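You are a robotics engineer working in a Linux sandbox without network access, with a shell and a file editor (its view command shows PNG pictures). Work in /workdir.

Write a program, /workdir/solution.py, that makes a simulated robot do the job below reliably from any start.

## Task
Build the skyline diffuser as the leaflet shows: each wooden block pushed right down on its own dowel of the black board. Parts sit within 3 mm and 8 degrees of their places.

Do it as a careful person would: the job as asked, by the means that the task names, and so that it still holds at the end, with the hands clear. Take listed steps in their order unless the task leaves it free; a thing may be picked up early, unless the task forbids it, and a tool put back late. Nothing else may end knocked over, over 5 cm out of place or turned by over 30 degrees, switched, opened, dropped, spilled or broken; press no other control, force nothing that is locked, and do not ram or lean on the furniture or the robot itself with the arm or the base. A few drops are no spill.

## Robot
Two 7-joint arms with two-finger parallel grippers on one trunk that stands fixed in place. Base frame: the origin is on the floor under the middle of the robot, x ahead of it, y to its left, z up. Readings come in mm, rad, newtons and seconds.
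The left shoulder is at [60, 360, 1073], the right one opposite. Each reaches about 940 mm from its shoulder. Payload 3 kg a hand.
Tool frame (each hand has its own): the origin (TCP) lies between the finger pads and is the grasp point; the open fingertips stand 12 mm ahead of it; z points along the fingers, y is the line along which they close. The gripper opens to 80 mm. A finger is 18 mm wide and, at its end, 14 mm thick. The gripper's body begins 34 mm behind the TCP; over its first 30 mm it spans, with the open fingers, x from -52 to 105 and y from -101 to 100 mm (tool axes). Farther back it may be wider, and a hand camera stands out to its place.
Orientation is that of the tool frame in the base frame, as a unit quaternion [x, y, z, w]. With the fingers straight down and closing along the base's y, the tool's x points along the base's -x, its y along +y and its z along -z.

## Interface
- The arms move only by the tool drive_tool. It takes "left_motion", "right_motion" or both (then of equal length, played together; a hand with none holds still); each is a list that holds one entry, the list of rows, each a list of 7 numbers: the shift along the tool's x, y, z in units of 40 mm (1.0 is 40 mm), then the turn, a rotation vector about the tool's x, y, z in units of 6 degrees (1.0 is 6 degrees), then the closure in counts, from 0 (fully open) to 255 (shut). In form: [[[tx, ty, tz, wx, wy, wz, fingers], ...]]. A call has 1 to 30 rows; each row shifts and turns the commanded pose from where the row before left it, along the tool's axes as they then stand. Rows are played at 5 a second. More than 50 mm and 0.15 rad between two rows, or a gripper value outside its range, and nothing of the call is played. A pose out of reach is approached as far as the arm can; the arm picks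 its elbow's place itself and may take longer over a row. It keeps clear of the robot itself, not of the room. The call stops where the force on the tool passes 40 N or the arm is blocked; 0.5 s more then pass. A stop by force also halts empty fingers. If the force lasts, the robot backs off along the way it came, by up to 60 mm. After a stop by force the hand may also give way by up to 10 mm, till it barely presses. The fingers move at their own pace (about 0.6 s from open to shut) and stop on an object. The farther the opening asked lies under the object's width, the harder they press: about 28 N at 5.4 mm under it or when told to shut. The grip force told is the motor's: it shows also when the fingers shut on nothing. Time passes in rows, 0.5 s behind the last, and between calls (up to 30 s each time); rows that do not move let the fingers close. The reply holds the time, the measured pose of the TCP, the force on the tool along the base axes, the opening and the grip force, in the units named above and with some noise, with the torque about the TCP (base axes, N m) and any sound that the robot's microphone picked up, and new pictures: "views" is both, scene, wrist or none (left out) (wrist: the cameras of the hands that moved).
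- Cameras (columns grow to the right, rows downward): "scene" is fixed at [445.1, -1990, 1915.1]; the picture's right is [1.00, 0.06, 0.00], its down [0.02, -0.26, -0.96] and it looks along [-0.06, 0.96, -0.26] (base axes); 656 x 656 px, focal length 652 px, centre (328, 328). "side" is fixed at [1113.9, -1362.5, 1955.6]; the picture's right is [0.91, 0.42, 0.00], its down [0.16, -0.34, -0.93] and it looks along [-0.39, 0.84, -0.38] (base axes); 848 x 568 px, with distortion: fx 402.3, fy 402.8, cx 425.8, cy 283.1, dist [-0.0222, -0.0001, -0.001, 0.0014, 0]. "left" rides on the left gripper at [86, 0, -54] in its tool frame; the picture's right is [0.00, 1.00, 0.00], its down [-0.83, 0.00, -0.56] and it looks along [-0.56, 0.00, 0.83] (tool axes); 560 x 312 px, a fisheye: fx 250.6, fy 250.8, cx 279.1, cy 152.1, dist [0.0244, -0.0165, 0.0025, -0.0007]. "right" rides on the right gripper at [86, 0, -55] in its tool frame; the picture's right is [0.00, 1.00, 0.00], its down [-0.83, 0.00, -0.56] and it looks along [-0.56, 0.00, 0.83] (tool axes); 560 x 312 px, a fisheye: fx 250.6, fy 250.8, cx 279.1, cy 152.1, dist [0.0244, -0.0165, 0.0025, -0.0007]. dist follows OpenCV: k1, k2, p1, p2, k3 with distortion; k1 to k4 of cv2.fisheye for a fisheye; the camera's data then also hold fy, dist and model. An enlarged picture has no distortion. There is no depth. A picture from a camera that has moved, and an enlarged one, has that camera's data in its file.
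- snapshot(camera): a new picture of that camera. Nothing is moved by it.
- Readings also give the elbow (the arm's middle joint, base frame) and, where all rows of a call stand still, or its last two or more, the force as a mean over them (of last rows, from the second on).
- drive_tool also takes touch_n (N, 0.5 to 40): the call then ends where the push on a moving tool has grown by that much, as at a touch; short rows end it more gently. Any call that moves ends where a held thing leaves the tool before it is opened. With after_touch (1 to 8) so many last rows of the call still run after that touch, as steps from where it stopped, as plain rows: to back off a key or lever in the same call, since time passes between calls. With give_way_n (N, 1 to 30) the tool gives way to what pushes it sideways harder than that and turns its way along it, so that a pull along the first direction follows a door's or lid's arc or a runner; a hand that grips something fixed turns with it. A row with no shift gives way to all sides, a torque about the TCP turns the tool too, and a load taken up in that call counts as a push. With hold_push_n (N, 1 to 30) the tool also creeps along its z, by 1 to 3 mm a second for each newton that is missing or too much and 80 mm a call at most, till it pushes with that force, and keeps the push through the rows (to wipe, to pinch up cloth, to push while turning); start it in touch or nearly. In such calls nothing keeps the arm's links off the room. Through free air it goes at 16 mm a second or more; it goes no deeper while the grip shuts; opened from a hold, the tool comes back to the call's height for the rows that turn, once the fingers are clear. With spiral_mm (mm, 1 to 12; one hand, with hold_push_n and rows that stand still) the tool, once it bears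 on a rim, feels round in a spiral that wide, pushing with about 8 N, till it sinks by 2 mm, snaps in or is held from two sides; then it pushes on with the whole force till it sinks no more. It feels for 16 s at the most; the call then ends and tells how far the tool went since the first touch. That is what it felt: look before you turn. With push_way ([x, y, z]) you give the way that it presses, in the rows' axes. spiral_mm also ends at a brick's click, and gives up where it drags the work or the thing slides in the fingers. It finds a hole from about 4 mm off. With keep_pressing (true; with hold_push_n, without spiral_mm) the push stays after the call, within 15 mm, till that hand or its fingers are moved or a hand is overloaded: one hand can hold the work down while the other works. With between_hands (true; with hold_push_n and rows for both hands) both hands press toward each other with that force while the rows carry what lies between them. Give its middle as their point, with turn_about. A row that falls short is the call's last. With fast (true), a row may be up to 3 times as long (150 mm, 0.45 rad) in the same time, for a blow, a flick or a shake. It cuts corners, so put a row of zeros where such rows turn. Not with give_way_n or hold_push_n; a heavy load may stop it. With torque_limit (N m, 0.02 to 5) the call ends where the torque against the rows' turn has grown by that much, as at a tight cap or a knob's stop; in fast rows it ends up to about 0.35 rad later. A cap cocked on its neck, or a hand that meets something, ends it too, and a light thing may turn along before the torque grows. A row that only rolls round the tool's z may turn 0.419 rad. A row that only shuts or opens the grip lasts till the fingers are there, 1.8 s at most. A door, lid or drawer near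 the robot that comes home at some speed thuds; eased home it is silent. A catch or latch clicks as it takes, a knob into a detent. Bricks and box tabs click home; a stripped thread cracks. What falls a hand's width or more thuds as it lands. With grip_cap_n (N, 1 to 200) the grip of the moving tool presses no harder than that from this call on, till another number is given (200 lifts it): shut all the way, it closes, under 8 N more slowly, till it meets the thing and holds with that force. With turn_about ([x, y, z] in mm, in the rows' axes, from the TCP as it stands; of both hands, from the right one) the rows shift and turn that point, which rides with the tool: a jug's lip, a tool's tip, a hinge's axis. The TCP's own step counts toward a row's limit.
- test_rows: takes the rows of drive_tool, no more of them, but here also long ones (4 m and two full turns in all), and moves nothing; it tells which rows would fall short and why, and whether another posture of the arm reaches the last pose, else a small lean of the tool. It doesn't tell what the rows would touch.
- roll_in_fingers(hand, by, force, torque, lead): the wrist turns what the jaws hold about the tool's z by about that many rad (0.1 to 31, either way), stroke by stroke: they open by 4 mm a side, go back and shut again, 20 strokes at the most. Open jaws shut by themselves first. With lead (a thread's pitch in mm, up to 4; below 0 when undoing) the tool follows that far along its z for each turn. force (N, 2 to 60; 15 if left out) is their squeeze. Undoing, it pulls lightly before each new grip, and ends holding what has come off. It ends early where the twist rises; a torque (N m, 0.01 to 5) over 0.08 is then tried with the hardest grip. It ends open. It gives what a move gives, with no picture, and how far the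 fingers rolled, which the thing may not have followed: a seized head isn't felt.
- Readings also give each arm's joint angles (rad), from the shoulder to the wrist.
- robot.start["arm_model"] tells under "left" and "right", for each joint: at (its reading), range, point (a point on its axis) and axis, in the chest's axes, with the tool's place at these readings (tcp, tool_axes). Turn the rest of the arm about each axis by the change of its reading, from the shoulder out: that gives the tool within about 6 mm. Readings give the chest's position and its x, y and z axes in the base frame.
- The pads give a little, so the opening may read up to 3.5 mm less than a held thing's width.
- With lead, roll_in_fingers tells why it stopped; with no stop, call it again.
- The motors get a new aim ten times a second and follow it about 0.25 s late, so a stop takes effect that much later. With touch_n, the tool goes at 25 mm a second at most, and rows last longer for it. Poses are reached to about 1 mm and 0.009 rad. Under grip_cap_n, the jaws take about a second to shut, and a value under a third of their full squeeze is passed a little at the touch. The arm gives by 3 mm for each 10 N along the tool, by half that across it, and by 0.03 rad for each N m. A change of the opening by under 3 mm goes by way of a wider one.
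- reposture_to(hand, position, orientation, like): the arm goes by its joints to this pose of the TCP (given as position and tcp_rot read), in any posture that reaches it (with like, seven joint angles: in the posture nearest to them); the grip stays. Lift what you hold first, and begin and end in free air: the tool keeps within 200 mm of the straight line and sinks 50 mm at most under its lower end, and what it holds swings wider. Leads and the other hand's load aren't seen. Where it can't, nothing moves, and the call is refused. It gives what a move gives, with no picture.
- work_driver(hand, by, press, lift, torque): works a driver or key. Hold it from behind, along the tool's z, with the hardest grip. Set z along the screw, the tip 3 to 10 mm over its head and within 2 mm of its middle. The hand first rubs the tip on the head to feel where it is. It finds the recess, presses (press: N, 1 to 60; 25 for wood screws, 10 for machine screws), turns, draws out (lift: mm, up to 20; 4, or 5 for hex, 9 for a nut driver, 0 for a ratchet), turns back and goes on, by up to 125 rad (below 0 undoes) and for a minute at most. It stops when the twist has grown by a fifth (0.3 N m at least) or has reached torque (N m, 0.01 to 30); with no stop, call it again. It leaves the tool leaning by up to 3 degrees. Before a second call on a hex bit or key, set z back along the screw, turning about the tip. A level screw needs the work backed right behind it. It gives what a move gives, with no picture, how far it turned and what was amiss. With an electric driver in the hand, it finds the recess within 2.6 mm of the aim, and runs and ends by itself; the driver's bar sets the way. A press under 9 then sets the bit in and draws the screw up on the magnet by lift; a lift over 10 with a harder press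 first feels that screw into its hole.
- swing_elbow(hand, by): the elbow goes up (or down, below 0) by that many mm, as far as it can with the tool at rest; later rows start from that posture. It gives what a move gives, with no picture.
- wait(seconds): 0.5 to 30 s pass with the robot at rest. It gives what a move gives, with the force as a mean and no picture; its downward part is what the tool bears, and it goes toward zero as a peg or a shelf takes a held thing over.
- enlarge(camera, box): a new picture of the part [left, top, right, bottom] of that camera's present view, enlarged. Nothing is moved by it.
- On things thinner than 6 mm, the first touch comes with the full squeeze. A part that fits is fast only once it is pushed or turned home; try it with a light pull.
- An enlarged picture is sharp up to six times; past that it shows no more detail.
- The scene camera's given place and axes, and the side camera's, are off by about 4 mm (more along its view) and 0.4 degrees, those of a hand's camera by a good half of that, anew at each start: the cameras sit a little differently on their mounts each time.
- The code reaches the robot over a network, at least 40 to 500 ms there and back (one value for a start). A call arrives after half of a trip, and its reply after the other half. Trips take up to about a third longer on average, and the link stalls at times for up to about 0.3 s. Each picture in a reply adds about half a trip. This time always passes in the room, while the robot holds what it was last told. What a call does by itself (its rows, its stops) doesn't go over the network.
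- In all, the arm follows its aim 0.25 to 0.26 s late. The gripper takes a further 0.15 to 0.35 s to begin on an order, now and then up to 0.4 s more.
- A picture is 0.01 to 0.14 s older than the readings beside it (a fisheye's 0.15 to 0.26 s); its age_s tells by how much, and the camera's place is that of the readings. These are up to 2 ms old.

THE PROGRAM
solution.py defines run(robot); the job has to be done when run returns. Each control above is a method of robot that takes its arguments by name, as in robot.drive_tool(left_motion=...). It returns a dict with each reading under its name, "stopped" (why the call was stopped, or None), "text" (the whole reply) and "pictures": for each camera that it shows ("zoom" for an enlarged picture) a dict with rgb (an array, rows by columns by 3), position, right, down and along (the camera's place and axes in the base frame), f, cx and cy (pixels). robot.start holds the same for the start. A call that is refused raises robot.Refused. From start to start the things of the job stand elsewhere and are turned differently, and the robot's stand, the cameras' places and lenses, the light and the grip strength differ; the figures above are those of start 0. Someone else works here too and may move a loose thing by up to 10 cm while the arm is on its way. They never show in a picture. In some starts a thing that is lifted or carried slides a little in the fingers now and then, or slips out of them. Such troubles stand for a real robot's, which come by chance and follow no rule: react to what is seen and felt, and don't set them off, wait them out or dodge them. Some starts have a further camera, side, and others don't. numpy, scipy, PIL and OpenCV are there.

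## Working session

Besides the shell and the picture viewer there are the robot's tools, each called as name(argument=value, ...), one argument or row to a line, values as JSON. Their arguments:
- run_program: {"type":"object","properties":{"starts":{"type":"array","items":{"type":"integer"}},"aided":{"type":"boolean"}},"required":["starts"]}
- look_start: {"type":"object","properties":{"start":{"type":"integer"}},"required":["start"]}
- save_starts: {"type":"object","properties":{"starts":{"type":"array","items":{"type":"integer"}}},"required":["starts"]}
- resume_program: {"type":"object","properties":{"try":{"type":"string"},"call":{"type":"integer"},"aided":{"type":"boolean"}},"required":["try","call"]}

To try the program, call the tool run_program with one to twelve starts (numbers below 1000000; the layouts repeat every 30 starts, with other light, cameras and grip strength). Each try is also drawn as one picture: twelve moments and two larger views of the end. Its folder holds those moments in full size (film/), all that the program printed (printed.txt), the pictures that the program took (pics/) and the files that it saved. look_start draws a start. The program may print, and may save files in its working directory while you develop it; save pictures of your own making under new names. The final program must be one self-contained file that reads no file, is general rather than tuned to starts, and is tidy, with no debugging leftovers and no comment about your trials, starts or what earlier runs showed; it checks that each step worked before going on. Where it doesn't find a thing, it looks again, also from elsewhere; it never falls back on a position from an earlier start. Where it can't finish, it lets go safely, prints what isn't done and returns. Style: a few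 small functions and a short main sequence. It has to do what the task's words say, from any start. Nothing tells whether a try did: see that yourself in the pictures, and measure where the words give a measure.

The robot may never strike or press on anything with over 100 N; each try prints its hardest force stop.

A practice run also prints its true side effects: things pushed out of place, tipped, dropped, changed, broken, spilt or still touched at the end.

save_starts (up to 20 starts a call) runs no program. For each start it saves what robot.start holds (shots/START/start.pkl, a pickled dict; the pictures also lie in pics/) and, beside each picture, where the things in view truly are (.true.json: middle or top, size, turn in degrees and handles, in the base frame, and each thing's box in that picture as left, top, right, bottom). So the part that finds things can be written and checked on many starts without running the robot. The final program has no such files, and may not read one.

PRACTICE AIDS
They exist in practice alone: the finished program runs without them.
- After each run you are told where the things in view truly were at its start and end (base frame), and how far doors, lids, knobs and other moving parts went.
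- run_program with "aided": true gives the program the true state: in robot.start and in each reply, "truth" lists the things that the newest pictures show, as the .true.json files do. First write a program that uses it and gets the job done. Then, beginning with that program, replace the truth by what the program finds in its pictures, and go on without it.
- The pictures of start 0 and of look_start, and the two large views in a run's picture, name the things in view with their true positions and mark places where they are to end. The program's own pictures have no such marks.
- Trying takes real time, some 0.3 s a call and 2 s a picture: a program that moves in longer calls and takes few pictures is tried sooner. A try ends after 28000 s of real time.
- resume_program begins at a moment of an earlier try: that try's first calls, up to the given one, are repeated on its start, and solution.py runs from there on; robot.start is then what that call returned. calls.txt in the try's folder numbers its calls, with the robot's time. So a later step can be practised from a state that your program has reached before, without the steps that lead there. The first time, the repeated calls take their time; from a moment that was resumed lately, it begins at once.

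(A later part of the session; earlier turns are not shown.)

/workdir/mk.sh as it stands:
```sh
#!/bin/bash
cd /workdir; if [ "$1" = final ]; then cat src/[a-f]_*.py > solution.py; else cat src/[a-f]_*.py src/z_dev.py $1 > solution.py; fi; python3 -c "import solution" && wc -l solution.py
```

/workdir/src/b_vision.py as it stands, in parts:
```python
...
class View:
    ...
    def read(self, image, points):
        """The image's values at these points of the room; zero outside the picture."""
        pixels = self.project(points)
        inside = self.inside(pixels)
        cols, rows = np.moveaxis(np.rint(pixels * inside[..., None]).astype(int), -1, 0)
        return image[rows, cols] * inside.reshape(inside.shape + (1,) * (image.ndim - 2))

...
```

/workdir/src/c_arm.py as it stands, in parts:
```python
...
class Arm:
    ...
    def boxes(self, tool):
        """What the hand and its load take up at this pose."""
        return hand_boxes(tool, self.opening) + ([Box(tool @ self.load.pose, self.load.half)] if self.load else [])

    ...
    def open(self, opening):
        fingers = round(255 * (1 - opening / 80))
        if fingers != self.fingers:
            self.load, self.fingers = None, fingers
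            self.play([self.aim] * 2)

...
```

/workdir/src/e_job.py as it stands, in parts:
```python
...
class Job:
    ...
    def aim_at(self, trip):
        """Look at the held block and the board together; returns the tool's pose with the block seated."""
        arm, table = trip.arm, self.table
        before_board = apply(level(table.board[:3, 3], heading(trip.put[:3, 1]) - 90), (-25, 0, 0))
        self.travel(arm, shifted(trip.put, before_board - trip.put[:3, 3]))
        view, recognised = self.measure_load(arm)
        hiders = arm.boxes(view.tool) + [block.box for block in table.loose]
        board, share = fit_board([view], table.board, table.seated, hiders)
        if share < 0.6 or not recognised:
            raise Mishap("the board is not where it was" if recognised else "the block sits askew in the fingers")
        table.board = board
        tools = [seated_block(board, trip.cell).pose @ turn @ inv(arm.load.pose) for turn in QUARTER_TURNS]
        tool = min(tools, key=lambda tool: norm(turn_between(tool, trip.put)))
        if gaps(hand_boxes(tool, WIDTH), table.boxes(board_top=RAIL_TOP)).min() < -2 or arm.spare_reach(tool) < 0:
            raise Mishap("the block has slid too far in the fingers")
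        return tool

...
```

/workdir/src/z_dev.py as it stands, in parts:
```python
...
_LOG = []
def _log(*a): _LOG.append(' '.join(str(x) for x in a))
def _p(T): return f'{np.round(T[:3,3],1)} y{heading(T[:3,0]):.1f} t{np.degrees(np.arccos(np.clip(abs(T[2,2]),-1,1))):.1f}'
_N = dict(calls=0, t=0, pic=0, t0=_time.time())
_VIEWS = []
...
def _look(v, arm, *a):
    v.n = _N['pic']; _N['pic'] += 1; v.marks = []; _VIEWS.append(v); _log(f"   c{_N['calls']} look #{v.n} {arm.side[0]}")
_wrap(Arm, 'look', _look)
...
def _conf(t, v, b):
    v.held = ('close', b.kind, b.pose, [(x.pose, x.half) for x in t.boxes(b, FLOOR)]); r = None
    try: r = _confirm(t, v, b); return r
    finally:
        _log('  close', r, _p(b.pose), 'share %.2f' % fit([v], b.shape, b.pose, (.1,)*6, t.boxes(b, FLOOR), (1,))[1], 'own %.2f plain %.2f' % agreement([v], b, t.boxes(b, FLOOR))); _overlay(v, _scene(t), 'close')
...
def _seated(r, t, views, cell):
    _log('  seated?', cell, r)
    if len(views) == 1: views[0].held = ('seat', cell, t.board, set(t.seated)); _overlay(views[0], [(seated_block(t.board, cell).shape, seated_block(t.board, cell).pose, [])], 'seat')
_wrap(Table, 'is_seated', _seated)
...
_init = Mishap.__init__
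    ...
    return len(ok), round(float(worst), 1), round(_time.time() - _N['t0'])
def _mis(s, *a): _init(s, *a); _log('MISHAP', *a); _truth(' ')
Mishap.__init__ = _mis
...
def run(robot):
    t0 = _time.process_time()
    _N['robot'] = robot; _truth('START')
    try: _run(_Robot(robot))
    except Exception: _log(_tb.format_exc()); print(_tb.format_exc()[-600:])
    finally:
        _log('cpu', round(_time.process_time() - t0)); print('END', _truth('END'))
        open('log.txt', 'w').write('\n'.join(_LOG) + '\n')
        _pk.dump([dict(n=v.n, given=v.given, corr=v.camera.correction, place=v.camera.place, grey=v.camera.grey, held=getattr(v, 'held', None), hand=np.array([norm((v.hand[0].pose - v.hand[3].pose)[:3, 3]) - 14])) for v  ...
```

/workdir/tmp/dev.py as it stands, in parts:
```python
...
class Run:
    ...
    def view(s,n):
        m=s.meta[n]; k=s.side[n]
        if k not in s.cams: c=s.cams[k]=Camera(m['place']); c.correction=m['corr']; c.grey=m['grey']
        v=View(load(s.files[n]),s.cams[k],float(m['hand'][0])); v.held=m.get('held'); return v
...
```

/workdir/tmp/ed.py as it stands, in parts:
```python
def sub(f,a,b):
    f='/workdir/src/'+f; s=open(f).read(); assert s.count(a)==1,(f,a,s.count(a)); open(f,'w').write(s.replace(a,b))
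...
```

```bash
cd /workdir && for s in 15 19 21 23 11 4 6 16 5 7; do echo $s $(ls runs/012_start$s | wc -l) $(ls runs/012_start$s | head -5); done; ls -la runs/012_start15 runs/012_start4 | head -30; grep -n "slipped" -B12 -A3 runs/012_start25/log.txt runs/012_start3/log.txt | cut -c1-230 | sed 's/runs.012_//; s/log.txt//'
```

```text
15 25 pics printed.txt solution.py v000_survey.jpg v001_survey.jpg
19 61 pics printed.txt solution.py v000_survey.jpg v001_survey.jpg
21 21 pics printed.txt solution.py v000_survey.jpg v001_survey.jpg
23 65 pics printed.txt solution.py v000_survey.jpg v001_survey.jpg
11 62 pics printed.txt solution.py v000_survey.jpg v001_survey.jpg
4 15 pics printed.txt solution.py v000_survey.jpg v001_survey.jpg
6 25 pics printed.txt solution.py v000_survey.jpg v001_survey.jpg
16 65 pics printed.txt solution.py v000_survey.jpg v001_survey.jpg
5 81 pics printed.txt solution.py v000_survey.jpg v001_survey.jpg
7 20 pics printed.txt solution.py v000_survey.jpg v001_survey.jpg
runs/012_start15:
total 1664
drwxr-xr-x  4 agent agent  4096 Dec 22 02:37 .
drwxr-xr-x 28 agent agent  4096 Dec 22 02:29 ..
drwxr-xr-x  2 agent agent  4096 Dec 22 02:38 .link
drwxr-xr-x  2 agent agent  4096 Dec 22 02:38 pics
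-rw-r--r--  1 agent agent    57 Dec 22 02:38 printed.txt
-rw-r--r--  1 agent agent 67945 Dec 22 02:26 solution.py
-rw-r--r--  1 agent agent 81511 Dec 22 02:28 v000_survey.jpg
-rw-r--r--  1 agent agent 73574 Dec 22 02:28 v001_survey.jpg
-rw-r--r--  1 agent agent 67242 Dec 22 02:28 v002_survey.jpg
-rw-r--r--  1 agent agent 77593 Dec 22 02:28 v003_survey.jpg
-rw-r--r--  1 agent agent 74100 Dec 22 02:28 v004_survey.jpg
-rw-r--r--  1 agent agent 69142 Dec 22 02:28 v005_survey.jpg
-rw-r--r--  1 agent agent 85849 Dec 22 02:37 v014_survey.jpg
-rw-r--r--  1 agent agent 75973 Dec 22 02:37 v015_survey.jpg
-rw-r--r--  1 agent agent 65303 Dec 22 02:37 v016_survey.jpg
-rw-r--r--  1 agent agent 80718 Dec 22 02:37 v017_survey.jpg
-rw-r--r--  1 agent agent 70728 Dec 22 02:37 v018_survey.jpg
-rw-r--r--  1 agent agent 68169 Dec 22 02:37 v019_survey.jpg
-rw-r--r--  1 agent agent 69398 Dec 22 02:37 v020_survey.jpg
-rw-r--r--  1 agent agent 77102 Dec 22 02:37 v021_survey.jpg
-rw-r--r--  1 agent agent 80464 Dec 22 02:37 v022_survey.jpg
-rw-r--r--  1 agent agent 63741 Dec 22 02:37 v023_survey.jpg
-rw-r--r--  1 agent agent 71261 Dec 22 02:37 v024_survey.jpg
-rw-r--r--  1 agent agent 73589 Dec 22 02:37 v025_survey.jpg
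-rw-r--r--  1 agent agent 69675 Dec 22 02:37 v026_survey.jpg
-rw-r--r--  1 agent agent 68503 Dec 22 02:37 v027_survey.jpg
-rw-r--r--  1 agent agent 69161 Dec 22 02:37 v028_close.jpg
-rw-r--r--  1 agent agent 52640 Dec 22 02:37 v029_close.jpg
start25/-237-   c201 466.9 r [500.6, -378.5, 1038.0] F[-0.3, -0.4, -0.5] w80.1 g0.0   
start25/-238-TRIP left cream [774.6 285.6 761.1] y0.2 t0.6 -> (2, 1) cost 36 pick [770.5 285.6 771.1] y-179.8 t0.6 put [640.9 134.  790. ] y-177.2 t0.0 cpu 137
start25/-239-   c205 472.1 l [499.9, 377.9, 1040.8] F[0.1, 0.2, -0.1] w49.9 g0.1   
start25/-240-   c206 477.2 l [770.6, 285.3, 881.5] F[-0.7, 0.2, -0.2] w49.9 g0.0   
start25/-241-   c207 look #66 l
start25/-242-  close True [773.2 286.8 761.2] y0.3 t0.6 share 0.97 own 1.00 plain 0.00
start25/-243-   c208 480.7 l [769.4, 286.4, 882.5] F[0.2, -0.5, 0.1] w49.9 g0.1   
start25/-244-   c209 486.7 l [769.7, 285.8, 773.2] F[0.7, -0.3, -0.2] w49.9 g0.1 {'touch_n': 6}  
start25/-245-   c210 look #67 l
start25/-246-  close True [773.6 286.7 760.9] y0.1 t0.6 share 0.99 own 0.89 plain 0.00
start25/-247-   c211 491.4 l [769.7, 285.8, 773.1] F[0.2, 1.0, -1.0] w39.4 g34.9   
start25/-248-   c212 494.4 l [725.1, 221.4, 826.1] F[0.1, -1.4, 1.0] w0.0 g27.4  STOP stopped in row 8 (left hand): the held thing left the tool; the commanded pose is now the  
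start25/:249:MISHAP a block slipped out of the fingers
start25/-250-  TRUE board [666.0, 115.0] 3.0 seated 0 worst 0.0 cream [773, 289, 760] y-87 t0; cream [773, -67, 760] y-90 t0; cream [773, 431, 760] y-90 t0; cream [773, -211, 760] y-90 t0; orange [773, -139, 772] y
start25/-251-   c214 498.7 l [725.5, 224.7, 824.9] F[-0.5, 0.2, 0.3] w49.5 g0.0   
start25/-252-   c215 509.2 l [725.4, 222.0, 959.4] F[-0.3, 0.7, -1.3] w49.5 g0.0   
--
start3/-70-SURVEY board [665.8   9.3 740. ] y7.3 t0.0 15 + 0 teal [ 847.1 -311.   797.4] y0.2 t0.1; teal [ 847.1 -239.1  797.5] y0.2 t0.0; teal [ 847.1 -383.2  797.2] y0.2 t0.0; teal [847.6 261.  797.5] y-0.9 t0.5;
start3/-71-TRIP right cream [ 772.8 -167.   760.2] y0.0 t0.6 -> (3, 2) cost 30 pick [ 772.7 -167.   773.2] y-180.0 t0.6 put [606.7 -19.2 793. ] y-172.7 t0.0 cpu 54
start3/-72-   c63 181.9 r [737.8, -490.5, 1070.2] F[0.2, -0.1, -0.8] w50.1 g0.1   
start3/-73-   c64 186.8 r [772.2, -165.9, 879.7] F[-0.6, 0.6, -0.8] w50.1 g0.1   
start3/-74-   c65 look #20 r
start3/-75-  close True [ 773.4 -166.8  760.3] y0.1 t0.6 share 0.86 own 1.00 plain 0.00
start3/-76-   c66 189.1 r [772.3, -165.8, 880.0] F[-1.4, -0.1, 0.2] w50.1 g0.0   
start3/-77-   c67 194.6 r [772.1, -167.2, 773.0] F[0.9, 0.1, 0.2] w50.1 g0.0 {'touch_n': 6}  
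start3/-78-   c68 look #21 r
start3/-79-  close True [ 774.5 -167.   760. ] y0.3 t0.6 share 0.99 own 0.94 plain 0.00
start3/-80-   c69 197.4 r [772.1, -167.2, 773.0] F[0.3, 0.1, 0.2] w39.8 g24.4   
start3/-81-   c70 200.0 r [716.1, -92.3, 825.9] F[-0.8, 1.8, 0.4] w0.0 g18.5  STOP stopped in row 8 (right hand): the held thing left the tool; the commanded pose is now the 
start3/:82:MISHAP a block slipped out of the fingers
start3/-83-  TRUE board [666.0, 9.0] 7.0 seated 0 worst 0.0 cream [773, 190, 760] y-91 t0; cream [771, -160, 760] y-89 t0; cream [776, 334, 760] y-91 t0; cream [773, -311, 760] y-90 t0; orange [773, -239, 772] y-90
start3/-84-   c72 201.8 l [499.1, 379.6, 1041.1] F[0.5, -0.5, 0.3] w79.8 g0.0   
start3/-85-   c73 203.8 r [716.9, -95.6, 824.8] F[0.3, 0.0, 0.4] w49.4 g0.1   
--
start3/-293-TRIP left cream [772.3 190.5 760.2] y-1.1 t1.0 -> (2, 1) cost 31 pick [772.1 190.3 773.2] y178.9 t1.0 put [642.6  27.3 793. ] y-172.8 t0.0 cpu 183
start3/-294-   c257 833.7 l [501.5, 378.8, 1041.4] F[-0.1, 0.2, -0.1] w50.0 g0.1   
start3/-295-   c258 839.6 l [770.8, 190.5, 873.9] F[-1.2, -0.5, -0.4] w50.0 g0.1   
start3/-296-   c259 843.2 l [771.4, 191.2, 878.6] F[-0.5, -0.3, 0.1] w50.0 g0.0   
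start3/-297-   c260 look #85 l
start3/-298-  close True [772.2 189.9 760.2] y-0.5 t1.0 share 0.97 own 1.00 plain 0.00
start3/-299-   c261 876.3 l [771.7, 191.2, 879.8] F[-0.1, 0.6, -0.5] w50.0 g0.0   
start3/-300-   c262 882.7 l [770.5, 192.0, 774.9] F[0.3, -0.1, 0.1] w50.0 g0.1 {'touch_n': 6}  
start3/-301-   c263 look #86 l
start3/-302-  close True [772.6 190.  760.5] y0.1 t1.0 share 1.00 own 0.94 plain 0.00
start3/-303-   c264 887.9 l [770.7, 191.9, 775.1] F[0.3, 0.6, 3.0] w39.7 g24.0   
start3/-304-   c265 891.7 l [706.7, 103.6, 826.4] F[-1.1, 0.0, 0.8] w0.0 g18.9  STOP stopped in row 9 (left hand): the held thing left the tool; the commanded pose is now the  
start3/:305:MISHAP a block slipped out of the fingers
start3/-306-  TRUE board [666.0, 9.0] 7.0 seated 0 worst 0.0 cream [770, 190, 760] y-91 t0; cream [771, -160, 760] y-88 t0; cream [776, 334, 760] y-91 t0; cream [773, -311, 760] y-90 t0; orange [773, -239, 772] y-9
start3/-307-   c267 896.4 l [708.1, 102.9, 826.4] F[-0.2, -0.6, -0.3] w49.7 g0.0   
start3/-308-   c268 899.6 l [707.6, 103.1, 959.9] F[-0.3, 0.8, -0.8] w49.7 g0.1   
```

```bash
cd /workdir && grep -h "held \[" runs/01[0-2]*/log.txt | cut -c1-100 | awk '{print}' | sed -n 1,200p | python3 -c "
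import sys,re
for l in sys.stdin:
    v=[float(x) for x in re.findall(r'-?\d+\.\d*',l)]
    if max(map(abs,v[3:6]))>2.5 or max(map(abs,v[6:9]))>3.5 or v[9]<.8: print(l.strip())
"; grep -c "held \[" runs/01[0-2]*/log.txt; ls runs/012_start21; cat runs/012_start21/.link/* 2>/dev/null | head -c 600; ls runs/012_start3
```

```text
held [ 1.   0.2 12.3] change [ 0.2 -0.  -1.3] [ 0.   4.1 -0.1] share 0.95 world [602.5 -47.4 781.3
held [-1.2  0.1 20.2] change [ 0.1  0.  -0. ] [ 0.   0.2 -0.1] share 0.67 world [726.4 -53.1 792.8
held [-2.  -0.1 21.7] change [ 1.4  0.  -1.1] [ 0.   3.5 -0.1] share 0.60 world [687.9 -10.6 793.7
held [10.5 -1.9 31.6] change [ 6.1 -1.  -3.2] [-0.5  2.5 -0.4] share 0.61 world [724.4 -13.5 807.
held [ 5.1 -0.8 34.4] change [-5.4  1.1  2.8] [ 0.2 -1.4  0.8] share 1.00 world [641.  -30.2 908.3
held [10.2 -1.6 31.7] change [ 5.1 -0.8 -2.7] [-0.4  2.  -0.6] share 0.63 world [725.4 -13.7 806.9
held [ 5.7 -0.7 34.2] change [-4.6  0.9  2.5] [ 0.3 -1.1  0.5] share 1.00 world [641.  -29.7 910.2
held [11.4 -1.7 31.1] change [ 5.8 -1.  -3.2] [-0.4  2.2 -0.5] share 0.59 world [724.3 -13.4 806.9
held [ 6.  -0.6 34. ] change [-5.4  1.   3. ] [ 0.3 -1.6  0.6] share 0.99 world [641.1 -29.1 909.7
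held [11.1 -1.6 31.5] change [ 5.1 -1.  -2.5] [-0.5  0.3 -0.7] share 0.63 world [724.9 -13.3 806.8
held [-0.7  0.2  9.4] change [-0.4 -0.  -1.9] [-0.   8.1 -0.1] share 0.97 world [602.3  47.4 782.4
held [1.2 0.1 8.3] change [ 1.5  0.1 -4.9] [ 0.3  1.1 -0.1] share 1.00 world [635.7  66.2 889.1] y
held [ 0.5  0.1 16.7] change [ 0.9  0.1 -2.7] [0.6 0.5 0.2] share 0.93 world [640.3  66.5 897.7] y
held [ 3.4  0.3 21.7] change [ 0.3 -0.  -0.2] [ 0.1  0.2 -0.2] share 0.70 world [687.3  80.9 793.1
held [ 2.9  0.2 19.8] change [ 0.5  0.2 -0.4] [-0.4  1.4  0.1] share 0.78 world [724.9  35.5 793.
held [-1.7  0.4 34.7] change [-1.8 -0.1  0.8] [ 0.  -4.2 -0.1] share 0.63 world [731.2  76.6 804.6
held [ 0.2  0.5 33.8] change [ 2.   0.1 -0.8] [-0.1  4.5 -0.1] share 1.00 world [638.7  66.4 910.5
held [-1.6  0.5 34.7] change [-1.8 -0.1  0.9] [ 0.1 -4.1 -0.1] share 0.62 world [731.4  76.8 804.4
held [ 0.4  0.5 33.7] change [ 2.  -0.  -0.9] [0.1 4.5 0.1] share 1.00 world [638.4  66.  911.2] y
held [-1.8  0.5 34.8] change [-2.2  0.   1.1] [-0.  -4.8 -0.1] share 0.61 world [731.7  76.5 804.2
held [ 0.8  0.5 33.6] change [ 2.6  0.  -1.2] [-0.1  5.5 -0. ] share 0.99 world [638.4  65.7 910.6
held [-1.5  0.6 34.8] change [-2.3  0.1  1.2] [-0.1 -4.9 -0.1] share 0.64 world [731.9  76.6 804.3
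held [-2.   0.5 35.1] change [-1.7  0.   0.8] [-0.  -4.  -0.3] share 0.61 world [731.2  76.8 804.5
held [ 0.   0.5 34.3] change [ 2.   0.1 -0.9] [-0.   4.7  0.2] share 1.00 world [640.   66.2 910.6
held [-1.5  0.5 34.9] change [-1.5 -0.   0.7] [ 0.  -3.6 -0.3] share 0.59 world [730.8  76.7 804.6
held [ 4.2  0.8 46. ] change [-2.7  0.6  1.3] [-0.8 -4.5  0.3] share 0.86 world [646.4  43.8 817.1
held [ 7.1  0.3 44.5] change [ 2.9 -0.6 -1.4] [ 0.8  4.9 -0.6] share 1.00 world [639.3  64.  940.6
held [ 6.9 -0.2 18.7] change [ 3.3 -0.1  6.1] [0.1 1.9 0.1] share 0.87 world [606.9  32.9 773.1] y
held [ 6.2 -0.  20.6] change [-0.7  0.1  1.9] [-0.  -5.8 -0.4] share 0.89 world [643.3   9.5 877.8
held [ 6.4 -0.3 17.7] change [ 0.4 -0.2 -3.2] [0.1 1.5 0.2] share 0.88 world [606.8  33.3 773.5] y
held [ 5.7 -0.2 19.9] change [-0.7  0.1  2.2] [-0.1 -6.4 -0.4] share 0.90 world [642.3   8.2 877.5
held [-5.6 -0.4 24.1] change [-3.8 -0.2  2.3] [  0.4 -14.   -0.3] share 0.62 world [654.2  30.5 79
held [-1.4 -0.4 21.5] change [ 4.2  0.  -2.6] [ 0.1 14.7  0.3] share 1.00 world [645.1   9.4 898.
held [-0.8 -0.4 21.1] change [ 0.6 -0.  -0.4] [-0.1  0.8  0.1] share 0.62 world [650.   30.4 792.9
held [14.2 -0.6 33.6] change [ 0.5  0.1 -0.5] [-0.1  0.7  0.3] share 0.75 world [726.4 -58.3 805.8
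held [-5.1  0.  39.6] change [-4.1  0.   5.8] [-0.1 -0.8 -0. ] share 0.99 world [616.   10.1 906.7
held [-0.7 -0.2 34.1] change [ 0.9 -0.1 -0.4] [-0.   0.8 -0. ] share 0.71 world [689.6  27.  805.4
held [ 7.4 -0.5 45.5] change [-0.7 -0.1  0.2] [ 0.  -1.3 -0. ] share 0.57 world [734.1  24.7 817.7
held [ 8.6 -0.5 44.6] change [ 0.8 -0.  -0.5] [-0.   1.1  0.1] share 0.60 world [731.7  24.7 818.3
held [ 2.9  0.1 15.9] change [-0.1  0.1  3.5] [ 0.1  0.4 -0.3] share 0.99
held [5.4 0.1 4. ] change [3.6 0.1 2.5] [  1.6 -16.   -1.2] share 0.87
held [-5.1  0.5  2.1] change [-4.4  0.5  3.9] [ 0.2 18.4  0.1] share 0.93
held [-7.5  0.4  9.2] change [-4.6  0.4 -2.4] [  0.1 -25.6  -0.1] share 0.91
held [ 2.7  0.4 12.8] change [ 3.1  0.4 -1.1] [0.  4.3 0.2] share 0.93
held [ 0.7  0.9 15.4] change [-2.   0.4  2.6] [-0.3 -7.5  0.1] share 0.94
held [ 0.3  0.6 17.4] change [-0.5 -0.3  2.3] [ 0.2 19.  -0.2] share 0.80
held [ 2.9 -0.9 11.1] change [ 1.7 -0.9 -2.7] [ 0.7 -2.5 -1. ] share 0.97
held [ 2.  -1.3 14.1] change [-0.9 -0.4  3. ] [-0.5  3.2  0.6] share 1.00
held [-2.2 -1.1  9.7] change [ 1.  -1.1 -2.6] [ 1.  -1.8 -1.6] share 0.96
runs/010_start0/log.txt:28
runs/010_start15/log.txt:0
runs/010_start2/log.txt:42
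runs/010_start8/log.txt:46
runs/011_start15/log.txt:16
runs/012_start25/log.txt:9
runs/012_start3/log.txt:7
pics
printed.txt
solution.py
v000_survey.jpg
v001_survey.jpg
v002_survey.jpg
v003_survey.jpg
v004_survey.jpg
v005_survey.jpg
v006_survey.jpg
v007_survey.jpg
v008_survey.jpg
v009_survey.jpg
v010_survey.jpg
v011_survey.jpg
v020_survey.jpg
v021_survey.jpg
v022_survey.jpg
v023_survey.jpg
v024_survey.jpg
v025_survey.jpg
{"stopped": null, "text": "t: 0.0\nleft_position: [454.5, 288.4, 1079.9]\nleft_tcp_rot: [0.0, 1.0, 0.0, 0.0]\nleft_force: [-0.5, 0.0, 0.3]\nleft_torque: [-0.02, 0.0, 0.04]\nleft_grip_width: 79.9\nleft_gripper_force: 0.0\nleft_joint angles: [0.079, -0.459, 0.094, 2.513, 0.047, 1.087, 0.14]\nleft_elbow: [-6.9, 355.7, 1393.2]\nright_position: [559.6, -180.4, 1061.3]\nright_tcp_rot: [0.0, 1.0, 0.0, 0.0]\nright_force: [-0.2, 0.2, -0.1]\nright_torque: [0.04, -0.01, -0.02]\nright_grip_width: 80.0\nright_gripper_force: 0.1\nright_joint angles: [0.227, -0.038, 0.119, 2.142, 0.005, 1.038, 0.342]\nright_calls.txt
film
film.png
log.txt
pics
printed.txt
solution.py
v000_survey.jpg
v001_survey.jpg
v002_survey.jpg
v003_survey.jpg
v004_survey.jpg
v005_survey.jpg
v014_survey.jpg
v015_survey.jpg
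v016_survey.jpg
v017_survey.jpg
v018_survey.jpg
v019_survey.jpg
v020_close.jpg
v021_close.jpg
v022_survey.jpg
v023_survey.jpg
v024_survey.jpg
v025_survey.jpg
v026_survey.jpg
v027_survey.jpg
v028_exam.jpg
v029_exam.jpg
v030_exam.jpg
v031_close.jpg
v032_close.jpg
v033_held.jpg
v034_held.jpg
v035_survey.jpg
v036_survey.jpg
v037_survey.jpg
v038_survey.jpg
v039_survey.jpg
v040_survey.jpg
v041_survey.jpg
v042_survey.jpg
v043_survey.jpg
v044_survey.jpg
v045_survey.jpg
v046_survey.jpg
v047_survey.jpg
v048_survey.jpg
v049_close.jpg
v050_close.jpg
v051_held.jpg
v052_held.jpg
v053_survey.jpg
v054_survey.jpg
v055_survey.jpg
v056_survey.jpg
v057_survey.jpg
v058_survey.jpg
v059_survey.jpg
v060_survey.jpg
v061_survey.jpg
v062_survey.jpg
v063_survey.jpg
v064_survey.jpg
v065_survey.jpg
v066_survey.jpg
v067_close.jpg
v068_close.jpg
v069_held.jpg
v070_held.jpg
v071_survey.jpg
v072_survey.jpg
v073_survey.jpg
v074_survey.jpg
v075_survey.jpg
v076_survey.jpg
v077_survey.jpg
v078_survey.jpg
v079_survey.jpg
v080_survey.jpg
v081_survey.jpg
v082_survey.jpg
v083_survey.jpg
v084_survey.jpg
v085_close.jpg
v086_close.jpg
v087_survey.jpg
v088_survey.jpg
v089_survey.jpg
v090_survey.jpg
v091_survey.jpg
v092_survey.jpg
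v093_survey.jpg
v094_survey.jpg
v095_survey.jpg
v096_survey.jpg
v097_survey.jpg
v098_survey.jpg
v099_survey.jpg
v100_survey.jpg
v101_exam.jpg
v102_exam.jpg
v103_exam.jpg
v104_close.jpg
v105_close.jpg
v106_held.jpg
views.pkl
```

```bash
cd /workdir && ls runs/012_start21/pics | head -80 | tr '\n' ' '; cat tmp/cat.py; cat tmp/dev.py
```

```text
000_left.json 000_left.png 000_right.json 000_right.png 000_scene.json 000_scene.png 000_side.json 000_side.png 001_scene.json 001_scene.png 007_zoom.json 007_zoom.png 009_zoom.json 009_zoom.png 011_zoom.json 011_zoom.png 015_zoom.json 015_zoom.png 018_zoom.json 018_zoom.png 020_zoom.json 020_zoom.png 033_scene.json 033_scene.png 040_zoom.json 040_zoom.png 043_zoom.json 043_zoom.png 045_zoom.json 045_zoom.png 049_zoom.json 049_zoom.png 051_zoom.json 051_zoom.png 053_zoom.json 053_zoom.png 071_zoom.json 071_zoom.png 074_zoom.json 074_zoom.png 076_zoom.json 076_zoom.png 078_zoom.json 078_zoom.png 082_zoom.json 082_zoom.png 084_zoom.json 084_zoom.png 087_zoom.json 087_zoom.png 089_zoom.json 089_zoom.png 093_zoom.json 093_zoom.png 095_zoom.json 095_zoom.png 097_zoom.json 097_zoom.png 101_zoom.json 101_zoom.png 104_zoom.json 104_zoom.png 106_zoom.json 106_zoom.png 110_zoom.json 110_zoom.png 112_zoom.json 112_zoom.png 114_zoom.json 114_zoom.png 117_zoom.json 117_zoom.png 120_zoom.json 120_zoom.png 122_zoom.json 122_zoom.png 125_zoom.json 125_zoom.png 127_zoom.json 127_zoom.png import sys, cv2, numpy as np
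# cat.py out cols scale files...
out,cols,sc=sys.argv[1],int(sys.argv[2]),float(sys.argv[3])
ims=[cv2.imread(f) for f in sys.argv[4:]]
ims=[cv2.resize(i,None,fx=sc,fy=sc,interpolation=cv2.INTER_CUBIC if sc>1 else cv2.INTER_AREA) for i in ims]
H=max(i.shape[0] for i in ims);W=max(i.shape[1] for i in ims)
rows=(len(ims)+cols-1)//cols
o=np.zeros((rows*H,cols*W,3),'u1')
for k,(i,f) in enumerate(zip(ims,sys.argv[4:])):
    y,x=k//cols*H,k%cols*W;o[y:y+i.shape[0],x:x+i.shape[1]]=i
    cv2.putText(o,f.split('/')[-1][:-4],(x+3,y+14),0,0.45,(0,255,255),1)
cv2.imwrite(out,o)
import sys, json, glob, re, time, pickle, numpy as np, cv2
src=''.join(open(f).read() for f in sorted(glob.glob('/workdir/src/[a-f]_*.py')))
exec(compile(src,'src','exec'))
np.set_printoptions(precision=1,suppress=True,linewidth=150)
def load(f):
    c=json.load(open(f[:-4]+'.json')); c['rgb']=cv2.imread(f)[:,:,::-1].copy(); return c
class Run:
    def __init__(s,run):
        s.dir=run if '/' in run else '/workdir/runs/'+run
        s.meta=pickle.load(open(s.dir+'/views.pkl','rb')); s.files=sorted(glob.glob(s.dir+'/pics/*zoom.png'),key=lambda f:int(f.split('/')[-1].split('_')[0]))
        s.log=open(s.dir+'/log.txt').read().split('\n'); s.cams={}
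        s.side={int(m[1]):m[2] for l in s.log if (m:=re.search(r'look #(\d+) (\w)',l))}
    def view(s,n):
        m=s.meta[n]; k=s.side[n]
        if k not in s.cams: c=s.cams[k]=Camera(m['place']); c.correction=m['corr']; c.grey=m['grey']
        v=View(load(s.files[n]),s.cams[k],float(m['hand'][0])); v.held=m.get('held'); return v
    def truths(s):
        out=[]
        for i,l in enumerate(s.log):
            if (m:=re.search(r'TRUE board \[([-\d.]+), ([-\d.]+)\] ([-\d.]+)',l)):
                B=level((float(m[1]),float(m[2]),TABLE),float(m[3]))
                bl=[Block(k,level((int(x),int(y),int(z)+(.5 if k in('orange','teal') else 0)),int(w))@frame(turn=(0,int(t),0))) for k,x,y,z,w,t in re.findall(r'(\w+) \[(-?\d+), (-?\d+), (-?\d+)\] y(-?\d+) t(\d+)',l)]
                out.append((i,B,bl))
        return out
def errors(found,true):
    out=[]
    for t in true:
        c=[b for b in found if b.kind==t.kind]
        b=min(c,key=lambda b:norm((b.pose-t.pose)[:3,3])) if c else None
        d=(b.pose-t.pose)[:3,3] if b else np.full(3,99.)
        out.append((t.kind[0],t.pose[:2,3].astype(int),d,wrap(heading(b.pose[:3,0])-heading(t.pose[:3,0]),90) if b else 0))
    return out
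def report(found,true,lim=1.8):
    e=errors(found,true); return f'n={len(found)}/{len(true)} '+'; '.join(f'{k}{p} {d} {w:.0f}' for k,p,d,w in e if norm(d)>lim or abs(w)>3)
def draw(view,things,scale=1,labels=False):
    im=np.clip(view.rgb*1.25,0,255).astype('u1')
    if labels:
        im=im//3
        for k,c in zip(HEIGHT,((255,255,150),(255,100,0),(150,40,160),(0,200,200))): im[view.paint[k]]=c
    im=cv2.resize(im,None,fx=scale,fy=scale,interpolation=cv2.INTER_CUBIC)
    for shape,pose,hid in things:
        pts,_=outline(view,shape,pose,hid)
        for p in view.project(apply(pose,pts)): cv2.circle(im,tuple(int(v) for v in ((p+.5)*scale-.5)*16),8,(0,255,0),-1,cv2.LINE_AA,4)
    return im[:,:,::-1]
def grid(ims,cols,f='/workdir/tmp/a.png'):
    ims=list(ims)+[ims[0]*0]*(-len(ims)%cols); cv2.imwrite(f,np.vstack([np.hstack(ims[i:i+cols]) for i in range(0,len(ims),cols)]))
def pstr(T): return f'{np.round(T[:3,3],1)} yaw {heading(T[:3,0]):.1f} tilt {np.degrees(np.arccos(np.clip(T[2,2],-1,1))):.1f}'
def layout(n):
    d=json.load(open(glob.glob(f'/workdir/shots/{n}/pics/*scene*.true.json')[0])); th=d['things']
    b=[t for t in th if 'board' in t['name']][0]
    return level((*b['centre'][:2],TABLE),b['yaw']+90),[Block(k,level((*t['centre'][:2],t['foot_top_z'][0]+HEIGHT[k]/2),t['yaw'])) for t in th if (k:=t['name'].split()[0]) in HEIGHT]
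```

```bash
cd /workdir && R=runs/012_start21; python3 tmp/cat.py tmp/a.png 3 0.8 $R/pics/001_scene.png $R/pics/033_scene.png $R/v000_survey.jpg $R/v003_survey.jpg $R/v006_survey.jpg $R/v009_survey.jpg
```

```text
(no output)
```

View /workdir/tmp/a.png

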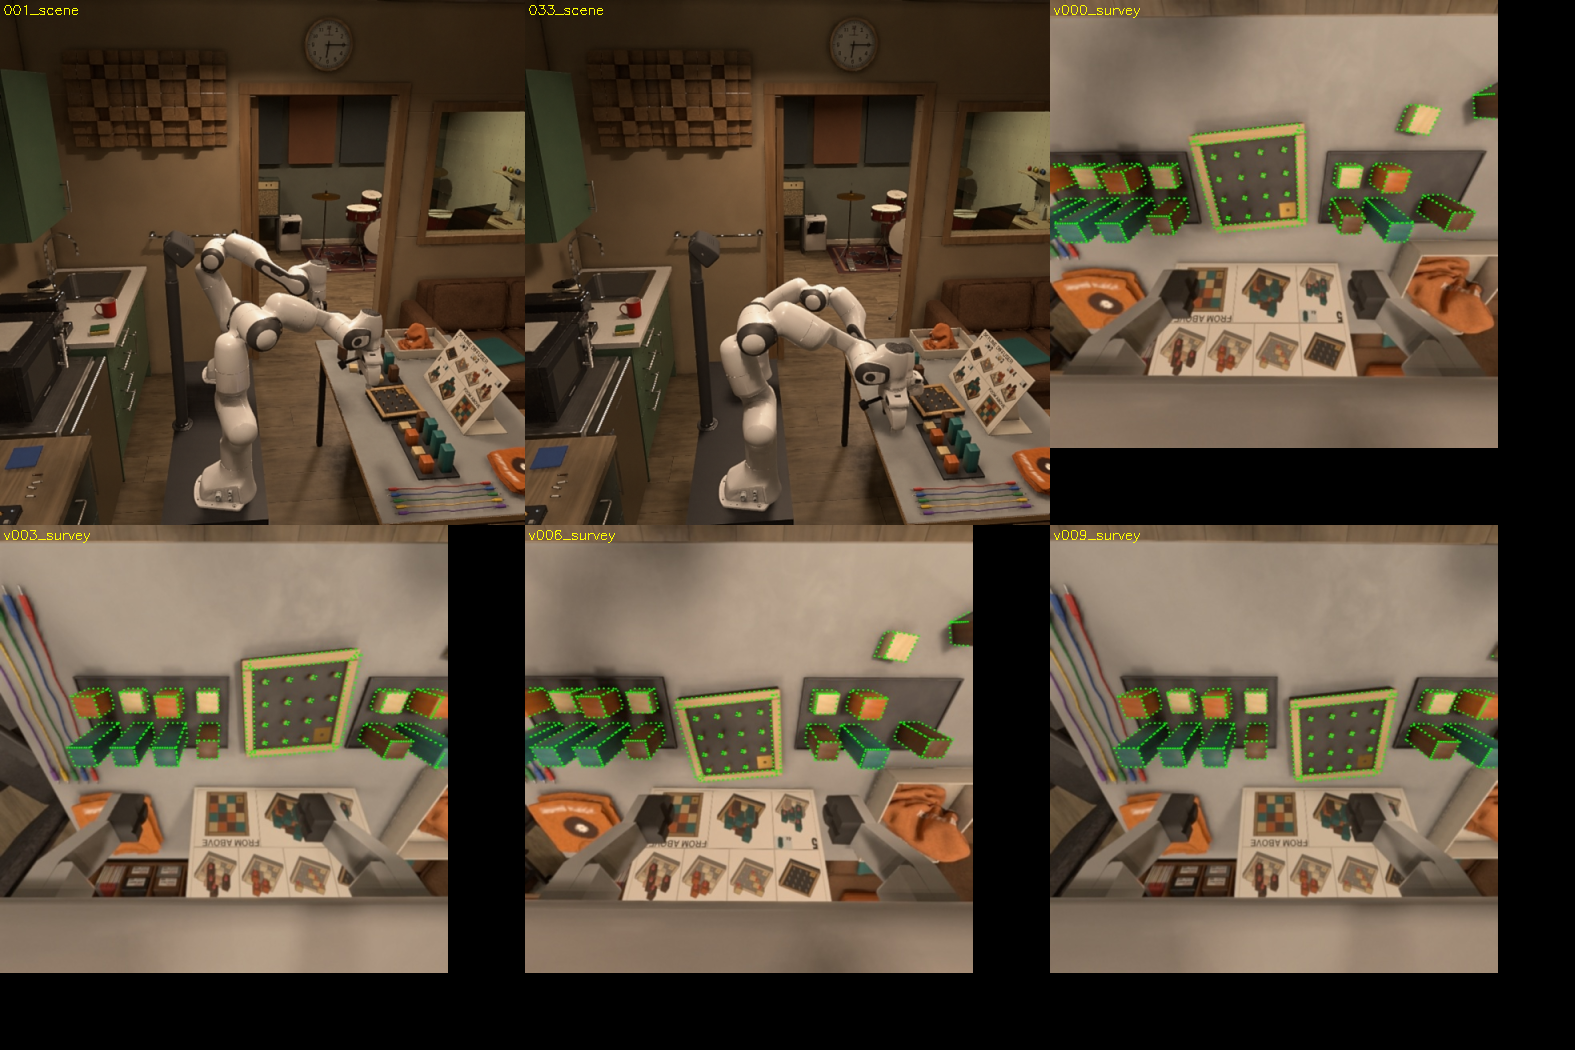

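```bash
cd /workdir && cat tmp/ed.py && python3 - <<'E'
exec(open('tmp/ed.py').read())
sub(J,"hiders = arm.boxes(view.tool) + [block.box for block in table.loose]","hiders = arm.boxes(view.tool)[-1:] + [block.box for block in table.loose]")
sub(Z,"def _log(*a): _LOG.append(' '.join(str(x) for x in a))","def _log(*a):\n    with open('log.txt', 'a') as f: f.write(' '.join(str(x) for x in a) + '\\n')")
sub(Z,"v.n = _N['pic']; _N['pic'] += 1; v.marks = []; _VIEWS.append(v);","v.n = _N['pic']; _N['pic'] += 1; v.meta = dict(n=v.n, given=v.given, cam=v.camera, hand=np.array([arm.opening])); _VIEWS.append(v.meta);")
s=open(Z).read()
s=s.replace("v.held = (","v.meta['held'] = (").replace("views[0].held = (","views[0].meta['held'] = (")
s=s.replace("        open('log.txt', 'w').write('\\n'.join(_LOG) + '\\n')\n","")
i=s.index("        _pk.dump(")
s=s[:i]+"        _dump()\n"
s=s.replace("def _mis(s, *a): _init(s, *a);","def _dump(): _pk.dump([dict({k: x for k, x in m.items() if k != 'cam'}, corr=m['cam'].correction, place=m['cam'].place, grey=m['cam'].grey) for m in _VIEWS], open('views.pkl', 'wb'))\ndef _mis(s, *a): _init(s, *a); _dump();")
s=s.replace("_log('cpu', round(_time.process_time() - t0));","_log('cpu', round(_time.process_time() - t0), 'peak MB', __import__('resource').getrusage(0).ru_maxrss // 1024);")
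open(Z,'w').write(s)
E
./mk.sh; R=runs/012_start23; ls $R/v*close.jpg $R/v*exam.jpg $R/pics/*scene.png | tr '\n' ' '
```

```text
def sub(f,a,b):
    f='/workdir/src/'+f; s=open(f).read(); assert s.count(a)==1,(f,a,s.count(a)); open(f,'w').write(s.replace(a,b))
def cut(f,a,b,new):
    f='/workdir/src/'+f; s=open(f).read(); assert s.count(a)==1,(f,a,s.count(a)); i=s.index(a); j=s.index(b,i+1) if b else len(s); open(f,'w').write(s[:i]+new+s[j:])
A,B,C,D,J,Z='a_base.py','b_vision.py','c_arm.py','d_table.py','e_job.py','z_dev.py'
1377 solution.py
runs/012_start23/pics/000_scene.png runs/012_start23/pics/001_scene.png runs/012_start23/pics/095_scene.png runs/012_start23/pics/135_scene.png runs/012_start23/pics/190_scene.png runs/012_start23/pics/249_scene.png runs/012_start23/v020_close.jpg runs/012_start23/v021_close.jpg runs/012_start23/v030_close.jpg runs/012_start23/v031_close.jpg runs/012_start23/v048_close.jpg runs/012_start23/v063_exam.jpg runs/012_start23/v064_exam.jpg runs/012_start23/v065_exam.jpg runs/012_start23/v066_close.jpg runs/012_start23/v067_close.jpg Traceback (most recent call last):
  File "<stdin>", line 5, in <module>
FileNotFoundError: [Errno 2] No such file or directory: 'z_dev.py'
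```

```bash
cd /workdir && python3 - <<'E'
Z='/workdir/src/z_dev.py'
s=open(Z).read()
s=s.replace("v.held = (","v.meta['held'] = (").replace("views[0].held = (","views[0].meta['held'] = (")
s=s.replace("        open('log.txt', 'w').write('\\n'.join(_LOG) + '\\n')\n","")
i=s.index("        _pk.dump(")
s=s[:i]+"        _dump()\n"
s=s.replace("def _mis(s, *a): _init(s, *a);","def _dump(): _pk.dump([dict({k: x for k, x in m.items() if k != 'cam'}, corr=m['cam'].correction, place=m['cam'].place, grey=m['cam'].grey) for m in _VIEWS], open('views.pkl', 'wb'))\ndef _mis(s, *a): _init(s, *a); _dump();")
s=s.replace("_log('cpu', round(_time.process_time() - t0));","_log('cpu', round(_time.process_time() - t0), 'peak MB', __import__('resource').getrusage(0).ru_maxrss // 1024);")
open(Z,'w').write(s)
E
./mk.sh; grep -n "meta\|_dump\|log.txt" src/z_dev.py | cut -c1-150;  R=runs/012_start23; python3 tmp/cat.py tmp/a.png 3 0.7 $R/v030_close.jpg $R/v048_close.jpg $R/v063_exam.jpg $R/v064_exam.jpg $R/v065_exam.jpg $R/v066_close.jpg
```

```text
1377 solution.py
8:    with open('log.txt', 'a') as f: f.write(' '.join(str(x) for x in a) + '\n')
32:    v.n = _N['pic']; _N['pic'] += 1; v.meta = dict(n=v.n, given=v.given, cam=v.camera, hand=np.array([arm.opening])); _VIEWS.append(v.meta); _log(f
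52:    v.meta['held'] = ('close', b.kind, b.pose, [(x.pose, x.half) for x in t.boxes(b, FLOOR)]); r = None
60:    v.meta['held'] = ('held', load.kind, held, r[0])
64:    if len(views) == 1: views[0].meta['held'] = ('seat', cell, t.board, set(t.seated)); _overlay(views[0], [(seated_block(t.board, cell).shape, sea
90:def _dump(): _pk.dump([dict({k: x for k, x in m.items() if k != 'cam'}, corr=m['cam'].correction, place=m['cam'].place, grey=m['cam'].grey) for m i
91:def _mis(s, *a): _init(s, *a); _dump(); _log('MISHAP', *a); _truth(' ')
101:        _dump()
```

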